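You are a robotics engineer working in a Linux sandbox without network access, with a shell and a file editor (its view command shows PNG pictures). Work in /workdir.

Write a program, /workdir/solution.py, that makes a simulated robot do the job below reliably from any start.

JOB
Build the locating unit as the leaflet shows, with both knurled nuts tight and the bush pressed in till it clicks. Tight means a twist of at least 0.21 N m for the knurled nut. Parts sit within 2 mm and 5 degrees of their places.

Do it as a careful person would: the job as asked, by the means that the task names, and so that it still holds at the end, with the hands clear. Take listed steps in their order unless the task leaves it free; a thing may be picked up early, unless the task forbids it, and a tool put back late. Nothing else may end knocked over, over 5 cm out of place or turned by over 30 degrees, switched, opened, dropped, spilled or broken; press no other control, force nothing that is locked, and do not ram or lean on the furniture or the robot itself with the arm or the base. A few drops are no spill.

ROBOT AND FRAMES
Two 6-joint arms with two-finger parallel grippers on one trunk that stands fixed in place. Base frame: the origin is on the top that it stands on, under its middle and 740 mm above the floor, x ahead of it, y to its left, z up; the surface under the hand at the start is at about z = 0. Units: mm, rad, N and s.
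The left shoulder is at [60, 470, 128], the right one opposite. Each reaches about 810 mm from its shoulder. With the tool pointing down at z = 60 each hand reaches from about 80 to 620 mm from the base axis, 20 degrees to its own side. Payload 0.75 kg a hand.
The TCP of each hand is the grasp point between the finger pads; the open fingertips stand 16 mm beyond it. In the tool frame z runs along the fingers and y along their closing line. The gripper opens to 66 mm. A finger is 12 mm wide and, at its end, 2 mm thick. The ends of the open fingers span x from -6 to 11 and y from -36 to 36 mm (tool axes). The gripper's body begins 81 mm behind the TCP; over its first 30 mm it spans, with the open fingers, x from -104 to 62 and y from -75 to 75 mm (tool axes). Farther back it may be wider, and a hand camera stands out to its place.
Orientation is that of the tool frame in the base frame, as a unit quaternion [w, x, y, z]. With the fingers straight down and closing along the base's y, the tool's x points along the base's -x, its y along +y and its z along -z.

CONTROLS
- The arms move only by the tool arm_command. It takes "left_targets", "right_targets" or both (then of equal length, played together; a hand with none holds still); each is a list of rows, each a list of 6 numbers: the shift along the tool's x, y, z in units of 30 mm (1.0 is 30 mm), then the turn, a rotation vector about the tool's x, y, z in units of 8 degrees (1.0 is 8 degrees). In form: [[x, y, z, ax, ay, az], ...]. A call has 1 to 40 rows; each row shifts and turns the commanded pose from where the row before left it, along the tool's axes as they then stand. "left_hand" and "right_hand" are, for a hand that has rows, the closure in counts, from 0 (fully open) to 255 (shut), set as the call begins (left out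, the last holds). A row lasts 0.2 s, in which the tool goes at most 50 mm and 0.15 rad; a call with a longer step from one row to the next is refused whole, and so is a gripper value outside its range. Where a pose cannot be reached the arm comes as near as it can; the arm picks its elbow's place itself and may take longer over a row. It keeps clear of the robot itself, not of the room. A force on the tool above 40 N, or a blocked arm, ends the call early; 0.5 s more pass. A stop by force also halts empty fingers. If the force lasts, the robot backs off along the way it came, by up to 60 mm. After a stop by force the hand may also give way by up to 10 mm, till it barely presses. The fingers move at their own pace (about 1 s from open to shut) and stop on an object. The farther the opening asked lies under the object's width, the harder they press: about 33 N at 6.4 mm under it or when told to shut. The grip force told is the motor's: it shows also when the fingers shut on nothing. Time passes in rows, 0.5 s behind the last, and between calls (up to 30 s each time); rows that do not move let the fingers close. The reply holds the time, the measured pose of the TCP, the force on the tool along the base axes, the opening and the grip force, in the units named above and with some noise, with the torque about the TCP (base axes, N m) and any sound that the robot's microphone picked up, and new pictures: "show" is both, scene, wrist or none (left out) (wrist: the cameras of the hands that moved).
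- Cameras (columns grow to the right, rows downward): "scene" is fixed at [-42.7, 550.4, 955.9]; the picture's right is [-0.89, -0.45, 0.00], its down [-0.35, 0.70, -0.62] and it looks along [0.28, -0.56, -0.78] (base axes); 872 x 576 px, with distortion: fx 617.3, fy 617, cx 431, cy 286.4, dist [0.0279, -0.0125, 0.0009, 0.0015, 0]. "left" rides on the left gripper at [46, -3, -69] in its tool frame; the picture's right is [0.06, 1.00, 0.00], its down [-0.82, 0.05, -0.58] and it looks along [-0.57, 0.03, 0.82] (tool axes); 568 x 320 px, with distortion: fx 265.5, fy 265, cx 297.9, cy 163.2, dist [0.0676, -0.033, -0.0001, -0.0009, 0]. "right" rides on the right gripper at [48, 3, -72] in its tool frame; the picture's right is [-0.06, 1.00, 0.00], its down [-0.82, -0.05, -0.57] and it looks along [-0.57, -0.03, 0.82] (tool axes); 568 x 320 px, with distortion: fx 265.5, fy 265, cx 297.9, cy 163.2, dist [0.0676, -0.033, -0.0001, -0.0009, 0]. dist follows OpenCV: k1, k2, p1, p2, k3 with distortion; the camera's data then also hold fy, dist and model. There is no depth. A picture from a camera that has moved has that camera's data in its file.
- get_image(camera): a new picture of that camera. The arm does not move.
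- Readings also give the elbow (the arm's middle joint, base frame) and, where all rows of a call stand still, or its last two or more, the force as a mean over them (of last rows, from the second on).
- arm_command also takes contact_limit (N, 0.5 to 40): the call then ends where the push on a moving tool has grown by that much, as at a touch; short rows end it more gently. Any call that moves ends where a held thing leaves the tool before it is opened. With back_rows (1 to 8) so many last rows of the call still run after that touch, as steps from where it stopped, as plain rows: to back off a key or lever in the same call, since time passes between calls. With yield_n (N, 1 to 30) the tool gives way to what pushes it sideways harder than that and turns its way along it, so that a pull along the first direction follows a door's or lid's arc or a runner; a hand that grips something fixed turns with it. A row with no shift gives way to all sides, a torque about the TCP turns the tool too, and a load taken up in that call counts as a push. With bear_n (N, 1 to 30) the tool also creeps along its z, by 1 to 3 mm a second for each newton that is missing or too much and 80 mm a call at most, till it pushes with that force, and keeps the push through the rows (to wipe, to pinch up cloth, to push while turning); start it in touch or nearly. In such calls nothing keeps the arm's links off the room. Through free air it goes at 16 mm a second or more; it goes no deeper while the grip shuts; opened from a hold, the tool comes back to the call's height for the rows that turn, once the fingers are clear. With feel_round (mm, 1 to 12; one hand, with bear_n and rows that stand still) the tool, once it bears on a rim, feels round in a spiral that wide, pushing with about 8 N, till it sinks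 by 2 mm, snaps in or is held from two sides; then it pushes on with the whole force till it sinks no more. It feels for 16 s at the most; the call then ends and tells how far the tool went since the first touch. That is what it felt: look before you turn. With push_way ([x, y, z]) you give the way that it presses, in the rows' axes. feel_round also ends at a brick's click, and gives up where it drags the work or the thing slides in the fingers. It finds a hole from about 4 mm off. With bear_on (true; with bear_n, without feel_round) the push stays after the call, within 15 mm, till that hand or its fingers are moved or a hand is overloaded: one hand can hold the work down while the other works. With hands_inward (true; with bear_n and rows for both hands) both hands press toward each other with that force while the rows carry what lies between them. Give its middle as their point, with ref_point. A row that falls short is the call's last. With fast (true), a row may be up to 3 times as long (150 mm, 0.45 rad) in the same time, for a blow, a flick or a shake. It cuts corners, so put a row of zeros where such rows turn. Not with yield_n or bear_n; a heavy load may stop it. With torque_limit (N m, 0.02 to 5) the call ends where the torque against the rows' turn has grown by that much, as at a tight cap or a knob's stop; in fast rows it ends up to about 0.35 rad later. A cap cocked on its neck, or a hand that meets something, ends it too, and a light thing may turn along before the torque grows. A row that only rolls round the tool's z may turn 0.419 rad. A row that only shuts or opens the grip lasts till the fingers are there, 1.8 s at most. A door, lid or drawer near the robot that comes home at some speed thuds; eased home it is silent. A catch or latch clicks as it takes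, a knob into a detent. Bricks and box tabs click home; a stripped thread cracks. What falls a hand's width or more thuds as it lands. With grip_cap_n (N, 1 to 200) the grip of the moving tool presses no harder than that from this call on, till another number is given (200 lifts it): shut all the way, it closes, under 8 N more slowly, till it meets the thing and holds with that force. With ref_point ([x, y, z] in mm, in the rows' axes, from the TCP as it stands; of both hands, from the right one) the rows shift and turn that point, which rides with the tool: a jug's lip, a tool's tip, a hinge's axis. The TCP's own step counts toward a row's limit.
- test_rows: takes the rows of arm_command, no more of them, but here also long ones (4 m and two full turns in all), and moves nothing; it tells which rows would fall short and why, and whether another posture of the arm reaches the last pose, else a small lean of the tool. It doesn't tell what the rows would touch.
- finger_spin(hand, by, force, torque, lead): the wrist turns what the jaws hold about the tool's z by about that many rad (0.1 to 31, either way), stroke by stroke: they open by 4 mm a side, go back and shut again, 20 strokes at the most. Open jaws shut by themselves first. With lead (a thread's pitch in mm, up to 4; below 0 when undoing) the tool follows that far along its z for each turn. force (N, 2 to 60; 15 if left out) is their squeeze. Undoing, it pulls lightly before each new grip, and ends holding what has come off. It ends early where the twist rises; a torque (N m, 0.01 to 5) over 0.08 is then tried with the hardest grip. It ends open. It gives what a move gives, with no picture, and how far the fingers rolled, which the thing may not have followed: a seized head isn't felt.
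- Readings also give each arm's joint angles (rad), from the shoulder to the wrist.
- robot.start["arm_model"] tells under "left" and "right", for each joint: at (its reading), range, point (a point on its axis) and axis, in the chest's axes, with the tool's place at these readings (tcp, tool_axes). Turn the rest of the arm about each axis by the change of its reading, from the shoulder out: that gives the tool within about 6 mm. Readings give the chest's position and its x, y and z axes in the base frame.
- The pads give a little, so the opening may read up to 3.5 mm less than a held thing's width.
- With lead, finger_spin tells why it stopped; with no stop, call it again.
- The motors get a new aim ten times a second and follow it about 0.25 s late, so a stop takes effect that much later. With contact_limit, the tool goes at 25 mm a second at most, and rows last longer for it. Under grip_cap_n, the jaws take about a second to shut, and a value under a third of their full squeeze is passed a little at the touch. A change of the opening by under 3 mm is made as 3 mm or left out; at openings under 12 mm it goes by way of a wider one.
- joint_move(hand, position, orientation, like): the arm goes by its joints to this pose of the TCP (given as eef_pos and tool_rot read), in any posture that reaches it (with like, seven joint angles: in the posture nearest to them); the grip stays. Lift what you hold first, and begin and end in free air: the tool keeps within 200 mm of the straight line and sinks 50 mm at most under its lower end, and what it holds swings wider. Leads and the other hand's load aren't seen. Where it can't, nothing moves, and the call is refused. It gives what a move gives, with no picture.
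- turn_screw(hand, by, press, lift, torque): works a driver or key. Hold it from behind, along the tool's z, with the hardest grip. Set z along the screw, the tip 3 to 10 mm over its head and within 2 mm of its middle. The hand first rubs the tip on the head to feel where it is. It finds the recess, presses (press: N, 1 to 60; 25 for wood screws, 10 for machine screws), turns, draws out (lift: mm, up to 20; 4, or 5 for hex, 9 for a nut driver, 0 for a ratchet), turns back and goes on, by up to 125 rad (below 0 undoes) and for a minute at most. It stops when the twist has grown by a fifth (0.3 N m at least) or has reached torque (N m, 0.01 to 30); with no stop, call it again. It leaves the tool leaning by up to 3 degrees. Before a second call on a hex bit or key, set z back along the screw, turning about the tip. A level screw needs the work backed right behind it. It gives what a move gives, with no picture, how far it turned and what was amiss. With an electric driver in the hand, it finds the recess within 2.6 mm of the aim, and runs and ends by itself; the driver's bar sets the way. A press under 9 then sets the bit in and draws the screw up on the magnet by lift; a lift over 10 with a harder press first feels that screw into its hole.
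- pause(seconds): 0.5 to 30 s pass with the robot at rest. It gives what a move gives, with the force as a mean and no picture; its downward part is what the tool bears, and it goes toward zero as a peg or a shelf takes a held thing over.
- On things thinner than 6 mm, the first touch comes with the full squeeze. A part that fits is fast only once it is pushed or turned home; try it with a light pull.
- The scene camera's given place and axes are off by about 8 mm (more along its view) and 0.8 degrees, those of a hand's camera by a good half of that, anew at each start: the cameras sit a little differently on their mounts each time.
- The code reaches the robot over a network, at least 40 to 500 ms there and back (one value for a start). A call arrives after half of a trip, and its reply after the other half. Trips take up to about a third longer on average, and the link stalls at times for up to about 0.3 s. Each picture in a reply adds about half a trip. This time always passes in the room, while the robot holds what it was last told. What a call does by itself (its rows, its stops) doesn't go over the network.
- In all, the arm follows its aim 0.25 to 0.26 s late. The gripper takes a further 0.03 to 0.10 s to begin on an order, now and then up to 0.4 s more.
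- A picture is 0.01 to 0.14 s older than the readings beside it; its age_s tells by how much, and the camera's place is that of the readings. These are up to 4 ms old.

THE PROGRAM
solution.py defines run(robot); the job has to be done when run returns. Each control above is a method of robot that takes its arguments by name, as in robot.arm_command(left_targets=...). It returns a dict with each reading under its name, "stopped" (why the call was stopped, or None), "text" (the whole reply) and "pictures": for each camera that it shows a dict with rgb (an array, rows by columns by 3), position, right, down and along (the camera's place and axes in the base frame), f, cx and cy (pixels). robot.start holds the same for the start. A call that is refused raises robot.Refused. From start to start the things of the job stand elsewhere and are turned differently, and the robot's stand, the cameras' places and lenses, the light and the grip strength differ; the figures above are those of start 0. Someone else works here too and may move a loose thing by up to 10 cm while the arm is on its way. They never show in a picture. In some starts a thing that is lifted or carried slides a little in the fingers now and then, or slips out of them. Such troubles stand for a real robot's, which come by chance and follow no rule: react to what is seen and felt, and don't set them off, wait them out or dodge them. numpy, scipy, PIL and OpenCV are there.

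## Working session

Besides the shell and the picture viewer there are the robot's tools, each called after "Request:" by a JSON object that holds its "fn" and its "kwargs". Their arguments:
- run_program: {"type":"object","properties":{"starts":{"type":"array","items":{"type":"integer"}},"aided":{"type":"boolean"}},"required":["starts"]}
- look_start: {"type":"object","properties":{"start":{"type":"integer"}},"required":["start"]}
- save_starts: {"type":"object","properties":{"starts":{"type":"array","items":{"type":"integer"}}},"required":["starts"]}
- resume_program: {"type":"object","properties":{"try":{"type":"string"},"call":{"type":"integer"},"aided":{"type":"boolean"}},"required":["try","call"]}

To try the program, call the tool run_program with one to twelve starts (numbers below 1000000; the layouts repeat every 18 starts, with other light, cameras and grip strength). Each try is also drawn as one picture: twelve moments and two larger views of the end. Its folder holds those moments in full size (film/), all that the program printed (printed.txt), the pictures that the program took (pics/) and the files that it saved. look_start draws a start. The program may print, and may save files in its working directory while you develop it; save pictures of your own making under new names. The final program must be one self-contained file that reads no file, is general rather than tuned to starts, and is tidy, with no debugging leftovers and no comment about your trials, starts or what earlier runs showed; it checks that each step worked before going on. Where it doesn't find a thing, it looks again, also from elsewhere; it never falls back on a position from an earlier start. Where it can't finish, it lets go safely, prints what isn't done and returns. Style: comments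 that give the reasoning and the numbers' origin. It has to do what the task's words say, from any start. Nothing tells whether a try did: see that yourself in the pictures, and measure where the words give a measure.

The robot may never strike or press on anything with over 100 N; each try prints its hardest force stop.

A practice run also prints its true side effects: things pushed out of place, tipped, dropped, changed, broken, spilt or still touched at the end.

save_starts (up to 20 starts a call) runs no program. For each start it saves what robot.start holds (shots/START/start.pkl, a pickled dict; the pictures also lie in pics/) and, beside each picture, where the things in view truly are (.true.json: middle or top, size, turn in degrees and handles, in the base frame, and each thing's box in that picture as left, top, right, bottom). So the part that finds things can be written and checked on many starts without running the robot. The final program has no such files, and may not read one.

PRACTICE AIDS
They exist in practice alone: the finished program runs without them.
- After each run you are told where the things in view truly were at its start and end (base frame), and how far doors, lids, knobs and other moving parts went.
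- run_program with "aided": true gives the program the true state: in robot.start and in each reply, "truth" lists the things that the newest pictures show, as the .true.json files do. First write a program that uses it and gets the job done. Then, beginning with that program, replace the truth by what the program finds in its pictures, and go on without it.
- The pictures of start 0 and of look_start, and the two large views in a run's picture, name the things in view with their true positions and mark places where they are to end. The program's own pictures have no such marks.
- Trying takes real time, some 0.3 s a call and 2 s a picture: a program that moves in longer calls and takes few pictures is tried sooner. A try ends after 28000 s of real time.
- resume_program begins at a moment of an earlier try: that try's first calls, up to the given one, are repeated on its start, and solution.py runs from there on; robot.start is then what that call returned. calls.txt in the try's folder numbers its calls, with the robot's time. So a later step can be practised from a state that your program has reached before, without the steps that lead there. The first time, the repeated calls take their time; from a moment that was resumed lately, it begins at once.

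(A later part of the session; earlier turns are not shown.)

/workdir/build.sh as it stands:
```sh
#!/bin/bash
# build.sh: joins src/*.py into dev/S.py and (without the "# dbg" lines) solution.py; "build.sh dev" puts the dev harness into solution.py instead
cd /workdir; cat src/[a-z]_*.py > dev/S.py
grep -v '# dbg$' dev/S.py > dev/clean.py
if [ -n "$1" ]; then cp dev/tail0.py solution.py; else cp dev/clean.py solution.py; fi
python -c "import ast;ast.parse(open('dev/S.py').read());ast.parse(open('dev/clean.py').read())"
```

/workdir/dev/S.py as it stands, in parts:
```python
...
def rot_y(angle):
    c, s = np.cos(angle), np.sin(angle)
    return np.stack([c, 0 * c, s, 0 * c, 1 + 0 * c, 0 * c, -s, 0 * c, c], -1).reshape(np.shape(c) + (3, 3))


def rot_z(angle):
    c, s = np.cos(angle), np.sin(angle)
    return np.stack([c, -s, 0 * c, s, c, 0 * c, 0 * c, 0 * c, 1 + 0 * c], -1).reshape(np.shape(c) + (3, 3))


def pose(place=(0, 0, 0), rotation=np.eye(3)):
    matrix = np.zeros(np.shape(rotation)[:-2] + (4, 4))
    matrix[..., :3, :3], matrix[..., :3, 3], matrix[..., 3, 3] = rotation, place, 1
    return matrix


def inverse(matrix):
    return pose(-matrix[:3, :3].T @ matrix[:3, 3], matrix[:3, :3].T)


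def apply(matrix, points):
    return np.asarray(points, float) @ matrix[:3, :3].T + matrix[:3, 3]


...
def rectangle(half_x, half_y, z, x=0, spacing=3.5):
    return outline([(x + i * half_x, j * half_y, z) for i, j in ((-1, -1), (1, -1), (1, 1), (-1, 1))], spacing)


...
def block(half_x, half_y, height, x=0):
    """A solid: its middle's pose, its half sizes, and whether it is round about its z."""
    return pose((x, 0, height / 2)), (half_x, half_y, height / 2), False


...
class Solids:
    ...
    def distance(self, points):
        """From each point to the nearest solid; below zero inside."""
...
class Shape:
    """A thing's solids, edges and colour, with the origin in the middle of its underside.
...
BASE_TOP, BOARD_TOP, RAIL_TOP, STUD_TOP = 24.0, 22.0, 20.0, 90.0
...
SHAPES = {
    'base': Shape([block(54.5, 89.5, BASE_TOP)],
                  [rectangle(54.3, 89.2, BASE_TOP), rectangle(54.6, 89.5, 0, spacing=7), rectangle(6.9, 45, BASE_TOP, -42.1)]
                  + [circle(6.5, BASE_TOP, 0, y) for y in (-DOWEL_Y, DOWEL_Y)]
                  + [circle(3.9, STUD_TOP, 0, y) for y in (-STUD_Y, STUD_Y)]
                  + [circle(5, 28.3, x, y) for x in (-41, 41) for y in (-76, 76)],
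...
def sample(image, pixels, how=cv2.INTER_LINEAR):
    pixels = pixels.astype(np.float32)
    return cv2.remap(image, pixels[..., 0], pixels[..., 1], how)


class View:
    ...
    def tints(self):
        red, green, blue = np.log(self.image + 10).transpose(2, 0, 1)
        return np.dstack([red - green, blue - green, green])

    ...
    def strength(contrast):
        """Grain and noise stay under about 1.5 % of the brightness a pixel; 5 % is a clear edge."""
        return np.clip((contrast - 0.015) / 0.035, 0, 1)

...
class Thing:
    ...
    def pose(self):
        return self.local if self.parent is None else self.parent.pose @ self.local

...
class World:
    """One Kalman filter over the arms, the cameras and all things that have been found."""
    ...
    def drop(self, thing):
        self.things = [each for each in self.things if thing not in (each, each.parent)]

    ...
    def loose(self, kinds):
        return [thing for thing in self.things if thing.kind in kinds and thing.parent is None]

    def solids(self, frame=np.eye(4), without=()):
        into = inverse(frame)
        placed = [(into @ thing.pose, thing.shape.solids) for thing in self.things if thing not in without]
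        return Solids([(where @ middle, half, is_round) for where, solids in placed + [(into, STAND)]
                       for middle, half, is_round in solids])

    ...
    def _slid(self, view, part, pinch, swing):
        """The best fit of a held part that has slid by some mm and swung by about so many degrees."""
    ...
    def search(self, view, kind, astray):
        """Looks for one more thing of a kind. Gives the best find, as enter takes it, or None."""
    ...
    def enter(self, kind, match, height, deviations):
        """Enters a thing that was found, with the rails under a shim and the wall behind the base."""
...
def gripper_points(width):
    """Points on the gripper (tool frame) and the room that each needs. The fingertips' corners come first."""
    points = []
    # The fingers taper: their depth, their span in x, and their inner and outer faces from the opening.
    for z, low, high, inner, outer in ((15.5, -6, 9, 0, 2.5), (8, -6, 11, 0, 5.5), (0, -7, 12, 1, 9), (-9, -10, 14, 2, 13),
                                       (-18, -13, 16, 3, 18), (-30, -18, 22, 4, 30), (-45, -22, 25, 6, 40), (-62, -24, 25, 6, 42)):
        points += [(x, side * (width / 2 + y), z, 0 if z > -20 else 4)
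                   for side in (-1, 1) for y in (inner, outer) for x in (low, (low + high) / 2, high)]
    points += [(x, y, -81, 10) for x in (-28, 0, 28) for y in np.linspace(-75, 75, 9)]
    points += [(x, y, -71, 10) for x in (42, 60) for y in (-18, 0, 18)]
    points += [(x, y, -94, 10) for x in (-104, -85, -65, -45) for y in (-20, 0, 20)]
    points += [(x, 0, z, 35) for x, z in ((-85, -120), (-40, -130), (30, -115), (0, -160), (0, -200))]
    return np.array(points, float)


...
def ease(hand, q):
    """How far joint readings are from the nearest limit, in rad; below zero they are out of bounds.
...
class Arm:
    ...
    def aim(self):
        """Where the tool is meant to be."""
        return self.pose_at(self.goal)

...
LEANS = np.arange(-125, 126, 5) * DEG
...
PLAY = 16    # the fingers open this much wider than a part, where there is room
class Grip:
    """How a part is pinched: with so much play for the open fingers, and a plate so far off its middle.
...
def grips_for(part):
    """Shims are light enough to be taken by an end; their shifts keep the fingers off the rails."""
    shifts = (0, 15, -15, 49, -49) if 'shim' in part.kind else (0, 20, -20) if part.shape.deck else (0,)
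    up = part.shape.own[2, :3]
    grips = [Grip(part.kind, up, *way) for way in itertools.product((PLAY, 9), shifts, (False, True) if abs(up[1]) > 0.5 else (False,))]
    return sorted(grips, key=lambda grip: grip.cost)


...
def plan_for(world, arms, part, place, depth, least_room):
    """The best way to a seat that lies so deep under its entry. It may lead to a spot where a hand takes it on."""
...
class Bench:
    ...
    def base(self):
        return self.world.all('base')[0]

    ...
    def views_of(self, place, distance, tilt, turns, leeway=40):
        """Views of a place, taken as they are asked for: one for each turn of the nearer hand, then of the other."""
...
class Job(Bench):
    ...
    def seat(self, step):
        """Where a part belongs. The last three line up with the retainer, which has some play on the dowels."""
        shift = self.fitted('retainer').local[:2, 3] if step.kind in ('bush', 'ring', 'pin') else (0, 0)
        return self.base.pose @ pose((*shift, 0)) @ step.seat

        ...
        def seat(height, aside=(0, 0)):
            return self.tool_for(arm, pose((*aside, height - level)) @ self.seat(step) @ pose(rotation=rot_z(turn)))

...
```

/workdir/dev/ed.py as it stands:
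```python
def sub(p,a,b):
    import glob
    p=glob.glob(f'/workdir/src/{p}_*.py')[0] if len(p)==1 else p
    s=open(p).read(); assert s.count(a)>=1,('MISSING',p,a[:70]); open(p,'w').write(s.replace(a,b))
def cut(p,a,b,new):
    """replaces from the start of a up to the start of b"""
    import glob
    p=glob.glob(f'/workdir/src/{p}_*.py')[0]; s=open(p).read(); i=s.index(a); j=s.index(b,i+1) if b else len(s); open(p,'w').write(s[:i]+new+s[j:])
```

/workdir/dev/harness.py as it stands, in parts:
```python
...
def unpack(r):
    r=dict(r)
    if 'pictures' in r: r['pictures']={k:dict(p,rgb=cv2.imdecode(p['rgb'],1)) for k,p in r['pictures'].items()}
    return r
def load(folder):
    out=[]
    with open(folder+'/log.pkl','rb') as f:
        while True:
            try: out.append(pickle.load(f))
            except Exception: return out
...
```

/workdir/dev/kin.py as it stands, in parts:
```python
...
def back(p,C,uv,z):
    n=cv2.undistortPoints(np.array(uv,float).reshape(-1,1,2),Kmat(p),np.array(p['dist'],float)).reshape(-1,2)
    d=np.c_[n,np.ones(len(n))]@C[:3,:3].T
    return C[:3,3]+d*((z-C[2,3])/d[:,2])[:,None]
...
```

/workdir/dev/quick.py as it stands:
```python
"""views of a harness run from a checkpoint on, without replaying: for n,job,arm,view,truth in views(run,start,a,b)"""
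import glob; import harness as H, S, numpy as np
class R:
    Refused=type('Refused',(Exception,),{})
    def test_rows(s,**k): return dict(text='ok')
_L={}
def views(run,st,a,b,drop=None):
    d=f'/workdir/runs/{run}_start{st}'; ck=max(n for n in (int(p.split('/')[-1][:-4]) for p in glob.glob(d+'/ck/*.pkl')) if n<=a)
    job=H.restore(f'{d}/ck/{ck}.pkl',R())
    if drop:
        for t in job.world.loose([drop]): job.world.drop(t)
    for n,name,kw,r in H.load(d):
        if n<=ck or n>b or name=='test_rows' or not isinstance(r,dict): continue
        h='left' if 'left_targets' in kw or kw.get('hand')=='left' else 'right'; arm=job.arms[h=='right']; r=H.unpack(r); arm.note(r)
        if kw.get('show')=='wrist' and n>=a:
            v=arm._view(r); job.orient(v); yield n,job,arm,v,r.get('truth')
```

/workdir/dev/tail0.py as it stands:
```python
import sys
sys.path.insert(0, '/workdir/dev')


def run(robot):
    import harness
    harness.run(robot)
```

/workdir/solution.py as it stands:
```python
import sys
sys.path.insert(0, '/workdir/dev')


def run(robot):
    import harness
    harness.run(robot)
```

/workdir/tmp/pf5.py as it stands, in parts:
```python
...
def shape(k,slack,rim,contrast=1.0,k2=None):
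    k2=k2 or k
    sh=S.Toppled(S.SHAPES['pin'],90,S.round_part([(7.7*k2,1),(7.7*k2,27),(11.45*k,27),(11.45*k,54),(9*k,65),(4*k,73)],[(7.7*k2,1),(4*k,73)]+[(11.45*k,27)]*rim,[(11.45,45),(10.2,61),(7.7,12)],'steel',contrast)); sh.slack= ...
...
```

Request:
{"fn": "resume_program", "kwargs": {"try": "026_start14", "call": 64, "aided": true}}

```text
start 14: the program ran to its end; ended at 703 s after 81 calls; force stops 0; side effects: none; picture: runs/029_start14/film.png
truly, at the start (base frame, mm): riser block middle [303.0, 258.0, 15.0], turned -172.0 degrees; blue shim middle [374.0, 411.0, 23.0], turned -118.0 degrees; red shim middle [241.0, 481.0, 22.0], turned -118.0 degrees; pin retainer middle [377.0, 27.0, 7.0], turned 73.0 degrees; dowel middle [378.0, -157.0, 38.0], turned 86.0 degrees; thick washer middle [364.0, -342.0, 36.0], turned 86.0 degrees; dowel middle [373.0, -217.0, 38.0], turned 86.0 degrees; thick washer middle [289.0, -336.0, 36.0], turned 86.0 degrees; rest ring middle [125.0, -186.0, 6.0], turned -59.0 degrees; bullet nose pin middle [175.0, -72.0, 37.0], turned -133.0 degrees; knurled nut middle [304.0, -142.0, 32.0], turned 86.0 degrees; knurled nut middle [299.0, -207.0, 32.0], turned 86.0 degrees; pin bush middle [294.0, -271.0, 31.0], turned 86.0 degrees; parts board middle [331.0, -239.0, 19.0], turned -94.0 degrees; leaflet middle [533.0, 68.0, 133.0], turned -91.0 degrees; green shim middle [307.0, 446.0, 22.0], turned -118.0 degrees
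truly, at the end (base frame, mm): riser block middle [303.0, 258.0, 15.0], turned -172.0 degrees; blue shim middle [374.0, 411.0, 23.0], turned -118.0 degrees; red shim middle [241.0, 481.0, 22.0], turned -118.0 degrees; pin retainer middle [377.0, 27.0, 7.0], turned 73.0 degrees; dowel middle [378.0, -157.0, 38.0], turned 86.0 degrees; rest ring middle [125.0, -186.0, 6.0], turned -59.0 degrees; bullet nose pin middle [175.0, -72.0, 37.0], turned -133.0 degrees; knurled nut middle [304.0, -142.0, 32.0], turned 86.0 degrees; pin bush middle [354.0, 159.0, 12.0], turned 59.0 degrees; green shim middle [307.0, 446.0, 22.0], turned -118.0 degrees; shim rest middle [307.0, 446.0, 10.0], turned -118.0 degrees; calculator middle [570.0, 520.0, 10.0], turned -78.0 degrees
[135] ZOO OK bush calls 71 [([240.0, 49.0, 116.0], -155.0, 1, [107.0, 125.0])]
[145] cpu 93 s
```

```bash
cd /workdir; cut -c1-200 runs/029_start14/verbose.txt; ./build.sh; awk 'length>135{print FILENAME": "FNR": "length}' solution.py; python -m pyflakes solution.py 2>&1 | head; grep -n -i "dbg\|start [0-9]\|trial\|earlier run\|practice" solution.py | head; wc solution.py; sed -n 1,115p solution.py
```

```text
[72 312s]     found bush [329. -66.  -0.] up -1.0 aslant False q 0.74 r 0.81 c 0.93 seen 1.00 d 334
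[73 318s]   bush: left arm, lean 50, cost 23.1, shift 0.0 by way of the top
[83 359s]     SLID 0 [ 2.68 -0.18 -3.38  0.01 -0.06 -0.  ] rims 0.28 -> 0.84 q 0.80 seen 0.89
[125 638s]     found bush [ 94. 112.  -0.] up 0.2 aslant False q 0.66 r 0.64 c 0.64 seen 1.00 d 236
[126 643s]   bush: left arm, lean -65, cost 13.1, shift 0.0 
[135 672s] ZOO OK bush calls 71 [([240.0, 49.0, 116.0], -155.0, 1, [107.0, 125.0])]
[145 703s] cpu 93 s
solution.py: 745: 137
solution.py: 764: 136
solution.py: 795: 139
solution.py: 808: 138
solution.py: 818: 140
solution.py: 1043: 136
solution.py: 1190: 139
solution.py: 1257: 146
solution.py: 1271: 136
solution.py: 1358: 140
solution.py: 1482: 139
solution.py: 1831: 139
python3.13: No module named pyflakes
  2073  14509 114793 solution.py
"""Builds the locating unit: dowels, riser, blue and red shim, retainer, washers, nuts, bush, ring, pin.

The arms' readings are off by several degrees while the fits have a few tenths of a millimetre of play, so
everything rests on the cameras. Each thing has a small model whose edges are fitted to the pictures, and one
Kalman filter holds the poses of all things together with the errors of the joints and of the camera mounts.
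Before a part is put in, the part and its seat are measured in the same picture, where those errors cancel.

Units are mm, rad and N. A pose is a 4 x 4 matrix; a twist is a shift followed by a rotation vector.
"""
import copy
import itertools
from contextlib import suppress
from functools import cached_property

import cv2
import numpy as np

DEG = np.pi / 180
HANDS = ('left', 'right')


# ---------------------------------------------------------------------------------------------- rigid motions

def rot_y(angle):
    c, s = np.cos(angle), np.sin(angle)
    return np.stack([c, 0 * c, s, 0 * c, 1 + 0 * c, 0 * c, -s, 0 * c, c], -1).reshape(np.shape(c) + (3, 3))


def rot_z(angle):
    c, s = np.cos(angle), np.sin(angle)
    return np.stack([c, -s, 0 * c, s, c, 0 * c, 0 * c, 0 * c, 1 + 0 * c], -1).reshape(np.shape(c) + (3, 3))


def pose(place=(0, 0, 0), rotation=np.eye(3)):
    matrix = np.zeros(np.shape(rotation)[:-2] + (4, 4))
    matrix[..., :3, :3], matrix[..., :3, 3], matrix[..., 3, 3] = rotation, place, 1
    return matrix


def inverse(matrix):
    return pose(-matrix[:3, :3].T @ matrix[:3, 3], matrix[:3, :3].T)


def apply(matrix, points):
    return np.asarray(points, float) @ matrix[:3, :3].T + matrix[:3, 3]


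def raised(matrix, height):
    return pose((0, 0, height)) @ matrix


def moved(matrix, twist):
    """The pose after a twist along its own axes."""
    return matrix @ pose(twist[:3], cv2.Rodrigues(np.array(twist[3:], float))[0])


def between(first, second):
    """The twist that takes the first pose to the second."""
    step = inverse(first) @ second
    return np.r_[step[:3, 3], cv2.Rodrigues(step[:3, :3].copy())[0].ravel()]


def adjoint(matrix):
    """Carries a small twist from a pose's own axes to those of its parent."""
    result = np.zeros((6, 6))
    result[:3, :3] = result[3:, 3:] = matrix[:3, :3]
    result[:3, 3:] = np.cross(matrix[:3, 3], matrix[:3, :3].T).T
    return result


def heading(vector):
    return np.arctan2(vector[1], vector[0])


def unit(vectors):
    return vectors / (np.linalg.norm(vectors, axis=-1, keepdims=True) + 1e-12)


# ---------------------------------------------------------------------------------------------- the arms' build

DOWN = np.diag([-1.0, 1.0, -1.0])
SHOULDER = {'left': np.array([60.0, 470.0, 128.0]), 'right': np.array([60.0, -470.0, 128.0])}
# From robot.start['arm_model']: the elbow lies 300 mm along and 60 mm off the upper arm, the wrist 300 mm
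# farther on, and the TCP 199.7 mm beyond the wrist.
UPPER_ARM, ELBOW_OFFSET, FOREARM, HAND = np.hypot(300, 60), np.arctan2(60, 300), 300.0, 199.7


def links(hand, q):
    """Each joint's axis and a point on it (waist, shoulder, elbow, forearm, pitch, roll), and the tool's pose."""
    waist = rot_z(q[0])
    elbow = SHOULDER[hand] + (waist @ rot_y(q[1] + ELBOW_OFFSET))[:, 2] * UPPER_ARM
    forearm = waist @ rot_y(q[1] + q[2]) @ rot_z(q[3])
    wrist = elbow + forearm[:, 2] * FOREARM
    tool = forearm @ rot_y(q[4]) @ rot_z(q[5])
    axes = np.array([waist[:, 2], waist[:, 1], waist[:, 1], forearm[:, 2], forearm[:, 1], tool[:, 2]])
    points = np.array([SHOULDER[hand], SHOULDER[hand], elbow, wrist, wrist, wrist])
    return axes, points, pose(wrist + tool[:, 2] * HAND, tool)


def forward(hand, q):
    return links(hand, q)[2]


def joints_for(hand, tool):
    """Joint angles for a tool pose or an array of them, elbow up. Beyond the reach the arm is stretched out toward it."""
    x, y, z = np.moveaxis(tool[..., :3, 3] - tool[..., :3, 2] * HAND - SHOULDER[hand], -1, 0)
    bend = np.arccos(np.clip((x * x + y * y + z * z - UPPER_ARM ** 2 - FOREARM ** 2) / (2 * UPPER_ARM * FOREARM), -1, 1))
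    upper = np.arctan2(np.hypot(x, y), z) - np.arctan2(FOREARM * np.sin(bend), UPPER_ARM + FOREARM * np.cos(bend))
    rest = (rot_z(np.arctan2(y, x)) @ rot_y(upper + bend)).swapaxes(-1, -2) @ tool[..., :3, :3]
    return np.stack([np.arctan2(y, x), upper - ELBOW_OFFSET, bend + ELBOW_OFFSET, np.arctan2(rest[..., 1, 2], rest[..., 0, 2]),
                     np.arccos(np.clip(rest[..., 2, 2], -1, 1)), np.arctan2(rest[..., 2, 1], -rest[..., 2, 0])], -1)


# ---------------------------------------------------------------------------------------------- models of the things
```

```bash
cd /workdir && awk 'length>130{print FNR": "$0}' solution.py; python - <<'E'
import ast,re
src=open('/workdir/solution.py').read(); t=ast.parse(src)
names=set()
for n in ast.walk(t):
    if isinstance(n,(ast.FunctionDef,ast.ClassDef)): names.add(n.name)
    if isinstance(n,ast.Name) and isinstance(n.ctx,ast.Store): names.add(n.id)
    if isinstance(n,ast.Attribute) and isinstance(n.ctx,ast.Store): names.add(n.attr)
    if isinstance(n,ast.arg): names.add(n.arg)
print([n for n in names if len(re.findall(r'\b'+n+r'\b',src))<2])
E
```

```text
289:     'board': Shape([block(130, 75, BOARD_TOP)], [rectangle(129.6, 74.6, BOARD_TOP, spacing=6), rectangle(129.6, 74.4, 0, spacing=12)],
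328:                ('pin', [(5.7, 1.5), (5.7, 27), (9.2, 27), (9.2, 54), (7.3, 65), (2.6, 72)], [(7.7, 12), (11.45, 45), (10.2, 61)]))}
336:     corners = np.array([(14.79, 14.87, -15), (9.01, 2.17, 14), (7.5, 0, 15.35), (0, 0, 15.1), (-1.38, 0, 14), (-21.18, 5.53, -40)])
417:             beyond = [corners[-1] + 3 * (corners[-1] - corners[-2]), (back[0] + side * 900, 2000), back + (side * 900, -150), back]
440:             outside = [np.maximum(np.maximum(low - self.tints, self.tints - high), 0) / (0.06, 0.08, 0.15) for low, high in ranges]
471:         return offsets[1:-1] + peak, crest * self.strength(here / contrast / np.maximum(sample(self.brightness, path[:, 1:-1]), 40))
687:             wooden = (tints[:, 0] > 0.1) & (tints[:, 0] < 0.5) & (tints[:, 1] < -0.18) & (tints[:, 1] > -0.7) & (tints[:, 2] > 4.2)
745:             fits = [(self._slid(view, part, pinch, swing), swing) for swing in ((0, 40, -40, 80, -80) if part.kind in SLENDER else (0,))]
750:             if slid.seen > 0.15 and slid.quality > (0.7 if swing else 0.5) and slid.rims > max(steady.rims + 0.3, 0.7) and shift > 3:
764:         return max((Match(view, part.shape, start, expected, covariance, others, 8) for start in starts), key=lambda match: match.merit)
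795:                 under = thing.shape.body.distance(apply(inverse(thing.pose), np.c_[places, 0 * places[:, 0] + thing.pose[2, 3] + 1.5])) < 0
808:         rounds = Solids([(into @ thing.pose @ solid[0], *solid[1:]) for thing in self.things for solid in thing.shape.solids if solid[2]])
818:                 for score, start in best_shifts(view, shape, starts, into[:3, :2].T, 0.4 * shape.radius + 15 if is_large(kind) else 22)[:2]:
948:                                        (-18, -13, 16, 3, 18), (-30, -18, 22, 4, 30), (-45, -22, 25, 6, 40), (-62, -24, 25, 6, 42)):
1043:         elbow, wrist, hand = (np.hypot(*(p - SHOULDER[self.hand])[:2]) for p in (points[2], points[3], tool[:3, 3] - 100 * tool[:3, 2]))
1090:         """Corrects the camera's mount on the fingers and masks them anew. Only a clean fit counts, as they have inner edges too."""
1190:             if ease(self.hand, np.array(path)).min() > min(ease(self.hand, self.goal), 0) - 0.03 and not any(map(self.near_turret, tools)):
1257:             self.width, self.pinch = 30, pose((0, 13 * up[1], 15), rot_z(np.pi / 2 * up[1]) @ rot_y(np.pi / 2) @ rot_z(np.pi * (0.5 + half_turn)))
1271:     grips = [Grip(part.kind, up, *way) for way in itertools.product((PLAY, 9), shifts, (False, True) if abs(up[1]) > 0.5 else (False,))]
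1298:         costs += 0.1 * abs(low[..., 5]) if self.roll is None else abs(low[..., 5] - self.roll) + np.where(LEANS, np.inf, 0)[:, None]
1358:     free = np.minimum(world.solids(without=[part]).distance(spots + (0, 0, 5)), bare + 8) - max(part.shape.radius, SHAPES[part.kind].radius)
1457:         ways = {arm: np.linalg.norm(SHOULDER[arm.hand] - place) + 0.2 * np.linalg.norm(arm.aim[:3, 3] - place) for arm in self.arms}
1482:         for (swing, radius), arm in itertools.product(((50, 380), (30, 380), (65, 340), (45, 460), (10, 320), (40, 240)), self.arms[::-1]):
1702:         ways = [shape.own @ pose(rotation=rot_z(turn)) for shape in [part.shape] + TOPPLED.get(part.kind, []) for turn in (0, np.pi)]
1829:             tilts = [rot_z(way) @ rot_y(tilt * DEG) @ rot_z(np.pi / 2 - way) for tilt in (18, 36) for way in np.arange(8) * np.pi / 4]
1831:         for view in itertools.chain([view] if view else [], self.views_of(self.seat(step)[:3, 3] + (0, 0, depth / 2), 175, 35, (60, -60))):
1991:             plans = {part: plan_for(self.world, self.arms, part, place, depth, least_room) for part in self.world.loose([step.kind])}
['run']
```

```bash
cd /workdir && export PYTHONPATH=$PYTHONPATH:/workdir/dev; cp solution.py tmp/before_wrap.py; cp -r src tmp/src_029; python - <<'E'
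import glob
def brk(before,after,indent):
    """break the line between two snippets"""
    hits=[p for p in glob.glob('src/*.py') if before+' '+after in open(p).read()]
    assert len(hits)==1,(before,hits); s=open(hits[0]).read(); assert s.count(before+' '+after)==1,before
    open(hits[0],'w').write(s.replace(before+' '+after,before+'\n'+' '*indent+after))
brk("Shape([block(130, 75, BOARD_TOP)],","[rectangle(129.6",19)
brk("(7.3, 65), (2.6, 72)],","[(7.7, 12)",16)
brk("(7.5, 0, 15.35),","(0, 0, 15.1)",24)
brk("(back[0] + side * 900, 2000),","back + (side",22)
brk("/ (0.06, 0.08, 0.15)","for low",23)
brk("self._slid(view, part, pinch, swing), swing)","for swing",20)
brk("others, 8) for start in starts),","key=lambda",19)
brk("*solid[1:])","for thing in self.things for solid",25)
brk("into[:3, :2].T,","0.4 * shape.radius",48)
brk("(-9, -10, 14, 2, 13),\n                                       (-18, -13, 16, 3, 18), (-30, -18, 22, 4, 30),","(-45",39)
brk("SHOULDER[self.hand])[:2])","for p in (points[2]",30)
brk("+ 0.2 * np.linalg.norm(arm.aim[:3, 3] - place)","for arm",16)
brk("[shape.own @ pose(rotation=rot_z(turn))","for shape in [part.shape]",16)
brk("@ rot_z(np.pi / 2 - way)","for tilt",21)
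brk("place, depth, least_room)","for part in self.world.loose([step.kind])}",21)
E
./build.sh; python - <<'E'
import ast
assert ast.dump(ast.parse(open('/workdir/solution.py').read()))==ast.dump(ast.parse(open('/workdir/tmp/before_wrap.py').read())); print('same')
from ed import sub
sub('c','''        return offsets[1:-1] + peak, crest * self.strength(here / contrast / np.maximum(sample(self.brightness, path[:, 1:-1]), 40))
''','''        brightness = np.maximum(sample(self.brightness, path[:, 1:-1]), 40)
        return offsets[1:-1] + peak, crest * self.strength(here / contrast / brightness)
''')
sub('d','''            wooden = (tints[:, 0] > 0.1) & (tints[:, 0] < 0.5) & (tints[:, 1] < -0.18) & (tints[:, 1] > -0.7) & (tints[:, 2] > 4.2)
''','''            red, blue, light = tints.T
            wooden = (red > 0.1) & (red < 0.5) & (blue < -0.18) & (blue > -0.7) & (light > 4.2)
''')
sub('d','''            if slid.seen > 0.15 and slid.quality > (0.7 if swing else 0.5) and slid.rims > max(steady.rims + 0.3, 0.7) and shift > 3:
''','''            clean = slid.seen > 0.15 and slid.quality > (0.7 if swing else 0.5)
            if clean and slid.rims > max(steady.rims + 0.3, 0.7) and shift > 3:
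''')
sub('d','''                under = thing.shape.body.distance(apply(inverse(thing.pose), np.c_[places, 0 * places[:, 0] + thing.pose[2, 3] + 1.5])) < 0
''','''                probes = np.c_[places, np.full(len(places), thing.pose[2, 3] + 1.5)]
                under = thing.shape.body.distance(apply(inverse(thing.pose), probes)) < 0
''')
sub('e','''        """Corrects the camera's mount on the fingers and masks them anew. Only a clean fit counts, as they have inner edges too."""
''','''        """Corrects the camera's mount on the fingers and masks them anew. They have inner edges too, so the fit must be clean."""
''')
sub('e','''            if ease(self.hand, np.array(path)).min() > min(ease(self.hand, self.goal), 0) - 0.03 and not any(map(self.near_turret, tools)):
''','''            in_bounds = ease(self.hand, np.array(path)).min() > min(ease(self.hand, self.goal), 0) - 0.03
            if in_bounds and not any(map(self.near_turret, tools)):
''')
sub('f','''            self.width, self.pinch = 30, pose((0, 13 * up[1], 15), rot_z(np.pi / 2 * up[1]) @ rot_y(np.pi / 2) @ rot_z(np.pi * (0.5 + half_turn)))
''','''            across = rot_z(np.pi / 2 * up[1]) @ rot_y(np.pi / 2) @ rot_z(np.pi * (0.5 + half_turn))
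            self.width, self.pinch = 30, pose((0, 13 * up[1], 15), across)
''')
sub('f','''    grips = [Grip(part.kind, up, *way) for way in itertools.product((PLAY, 9), shifts, (False, True) if abs(up[1]) > 0.5 else (False,))]
''','''    half_turns = (False, True) if abs(up[1]) > 0.5 else (False,)
    grips = [Grip(part.kind, up, *way) for way in itertools.product((PLAY, 9), shifts, half_turns)]
''')
sub('f','''        costs += 0.1 * abs(low[..., 5]) if self.roll is None else abs(low[..., 5] - self.roll) + np.where(LEANS, np.inf, 0)[:, None]
''','''        if self.roll is None:
            costs += 0.1 * abs(low[..., 5])
        else:
            costs += abs(low[..., 5] - self.roll) + np.where(LEANS, np.inf, 0)[:, None]
''')
sub('f','''    free = np.minimum(world.solids(without=[part]).distance(spots + (0, 0, 5)), bare + 8) - max(part.shape.radius, SHAPES[part.kind].radius)
''','''    size = max(part.shape.radius, SHAPES[part.kind].radius)
    free = np.minimum(world.solids(without=[part]).distance(spots + (0, 0, 5)), bare + 8) - size
''')
sub('g','''        for (swing, radius), arm in itertools.product(((50, 380), (30, 380), (65, 340), (45, 460), (10, 320), (40, 240)), self.arms[::-1]):
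''','''        stations = (50, 380), (30, 380), (65, 340), (45, 460), (10, 320), (40, 240)
        for (swing, radius), arm in itertools.product(stations, self.arms[::-1]):
''')
sub('g','''        for view in itertools.chain([view] if view else [], self.views_of(self.seat(step)[:3, 3] + (0, 0, depth / 2), 175, 35, (60, -60))):
''','''        more = self.views_of(self.seat(step)[:3, 3] + (0, 0, depth / 2), 175, 35, (60, -60))
        for view in itertools.chain([view] if view else [], more):
''')
E
./build.sh; awk 'length>130{print FNR": "$0}' solution.py; export OMP_NUM_THREADS=1 OPENBLAS_NUM_THREADS=1; (timeout 100 python dev/mock.py 0 5 > tmp/o1.txt 2>&1 &); timeout 100 python - <<'E'
import S,numpy as np
from quick import *
for n,job,arm,v,T in views('026',7,134,136,drop='riser'):
    W=job.world; W.wood={}; f=W.search(v,'riser',True); print(n,f and f[0].quality)
    if f:
        t=W.enter('riser',*f); print(len(S.grips_for(t)), S.plan_for(W,job.arms,t,job.base.pose@job.steps[2].seat,66,3).cost); W.drop(t)
    p=job.arms[0].reply
import harness as H
log=H.load('/workdir/runs/026_start7'); st=H.unpack(log[0][3]); W=S.World(); print(W.view(st['pictures']['left'],'x').wood)
E
sleep 12; cat tmp/o1.txt
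```

```text
same
134 0.8798089653850948
4 11.805141227612589
135 None
136 0.9077669902912622
4 11.800738733510563
[ 0.18 -0.27  4.95]
```

```bash
cd /workdir && sleep 5; cat tmp/o1.txt; ./build.sh; cmp solution.py dev/clean.py && cp solution.py tmp/solution_030.py && cp dev/S.py runs/030_S.py && cp -r src tmp/src_030
```

```text
0 838s 314 calls 0 tests  dow:R0/0.0 dow:R0/0.2 ris:R0/1.0 blu:L-15/1.5 red:L-15/1.5 ret:L-15/2.1 was:R0/1.2 was:R0/0.6 nut:R0/1.0 nut:R0/0.4 bus:R0/0.6 rin:R0/0.8 pin:R0/0.0 []
5 985s 349 calls 0 tests  dow:R25/4.7 dow:R-10/3.1 ris:L0/0.2 blu:L0/0.2 red:L0/0.2 ret:L0/0.2 was:R-35/4.8 was:R-10/2.4 nut:R-10/6.6>L0/0.6(7s) nut:R0/5.7>L0/0.7 bus:R-25/3.6 rin:L0/0.9 pin:R25/4.7 []
```

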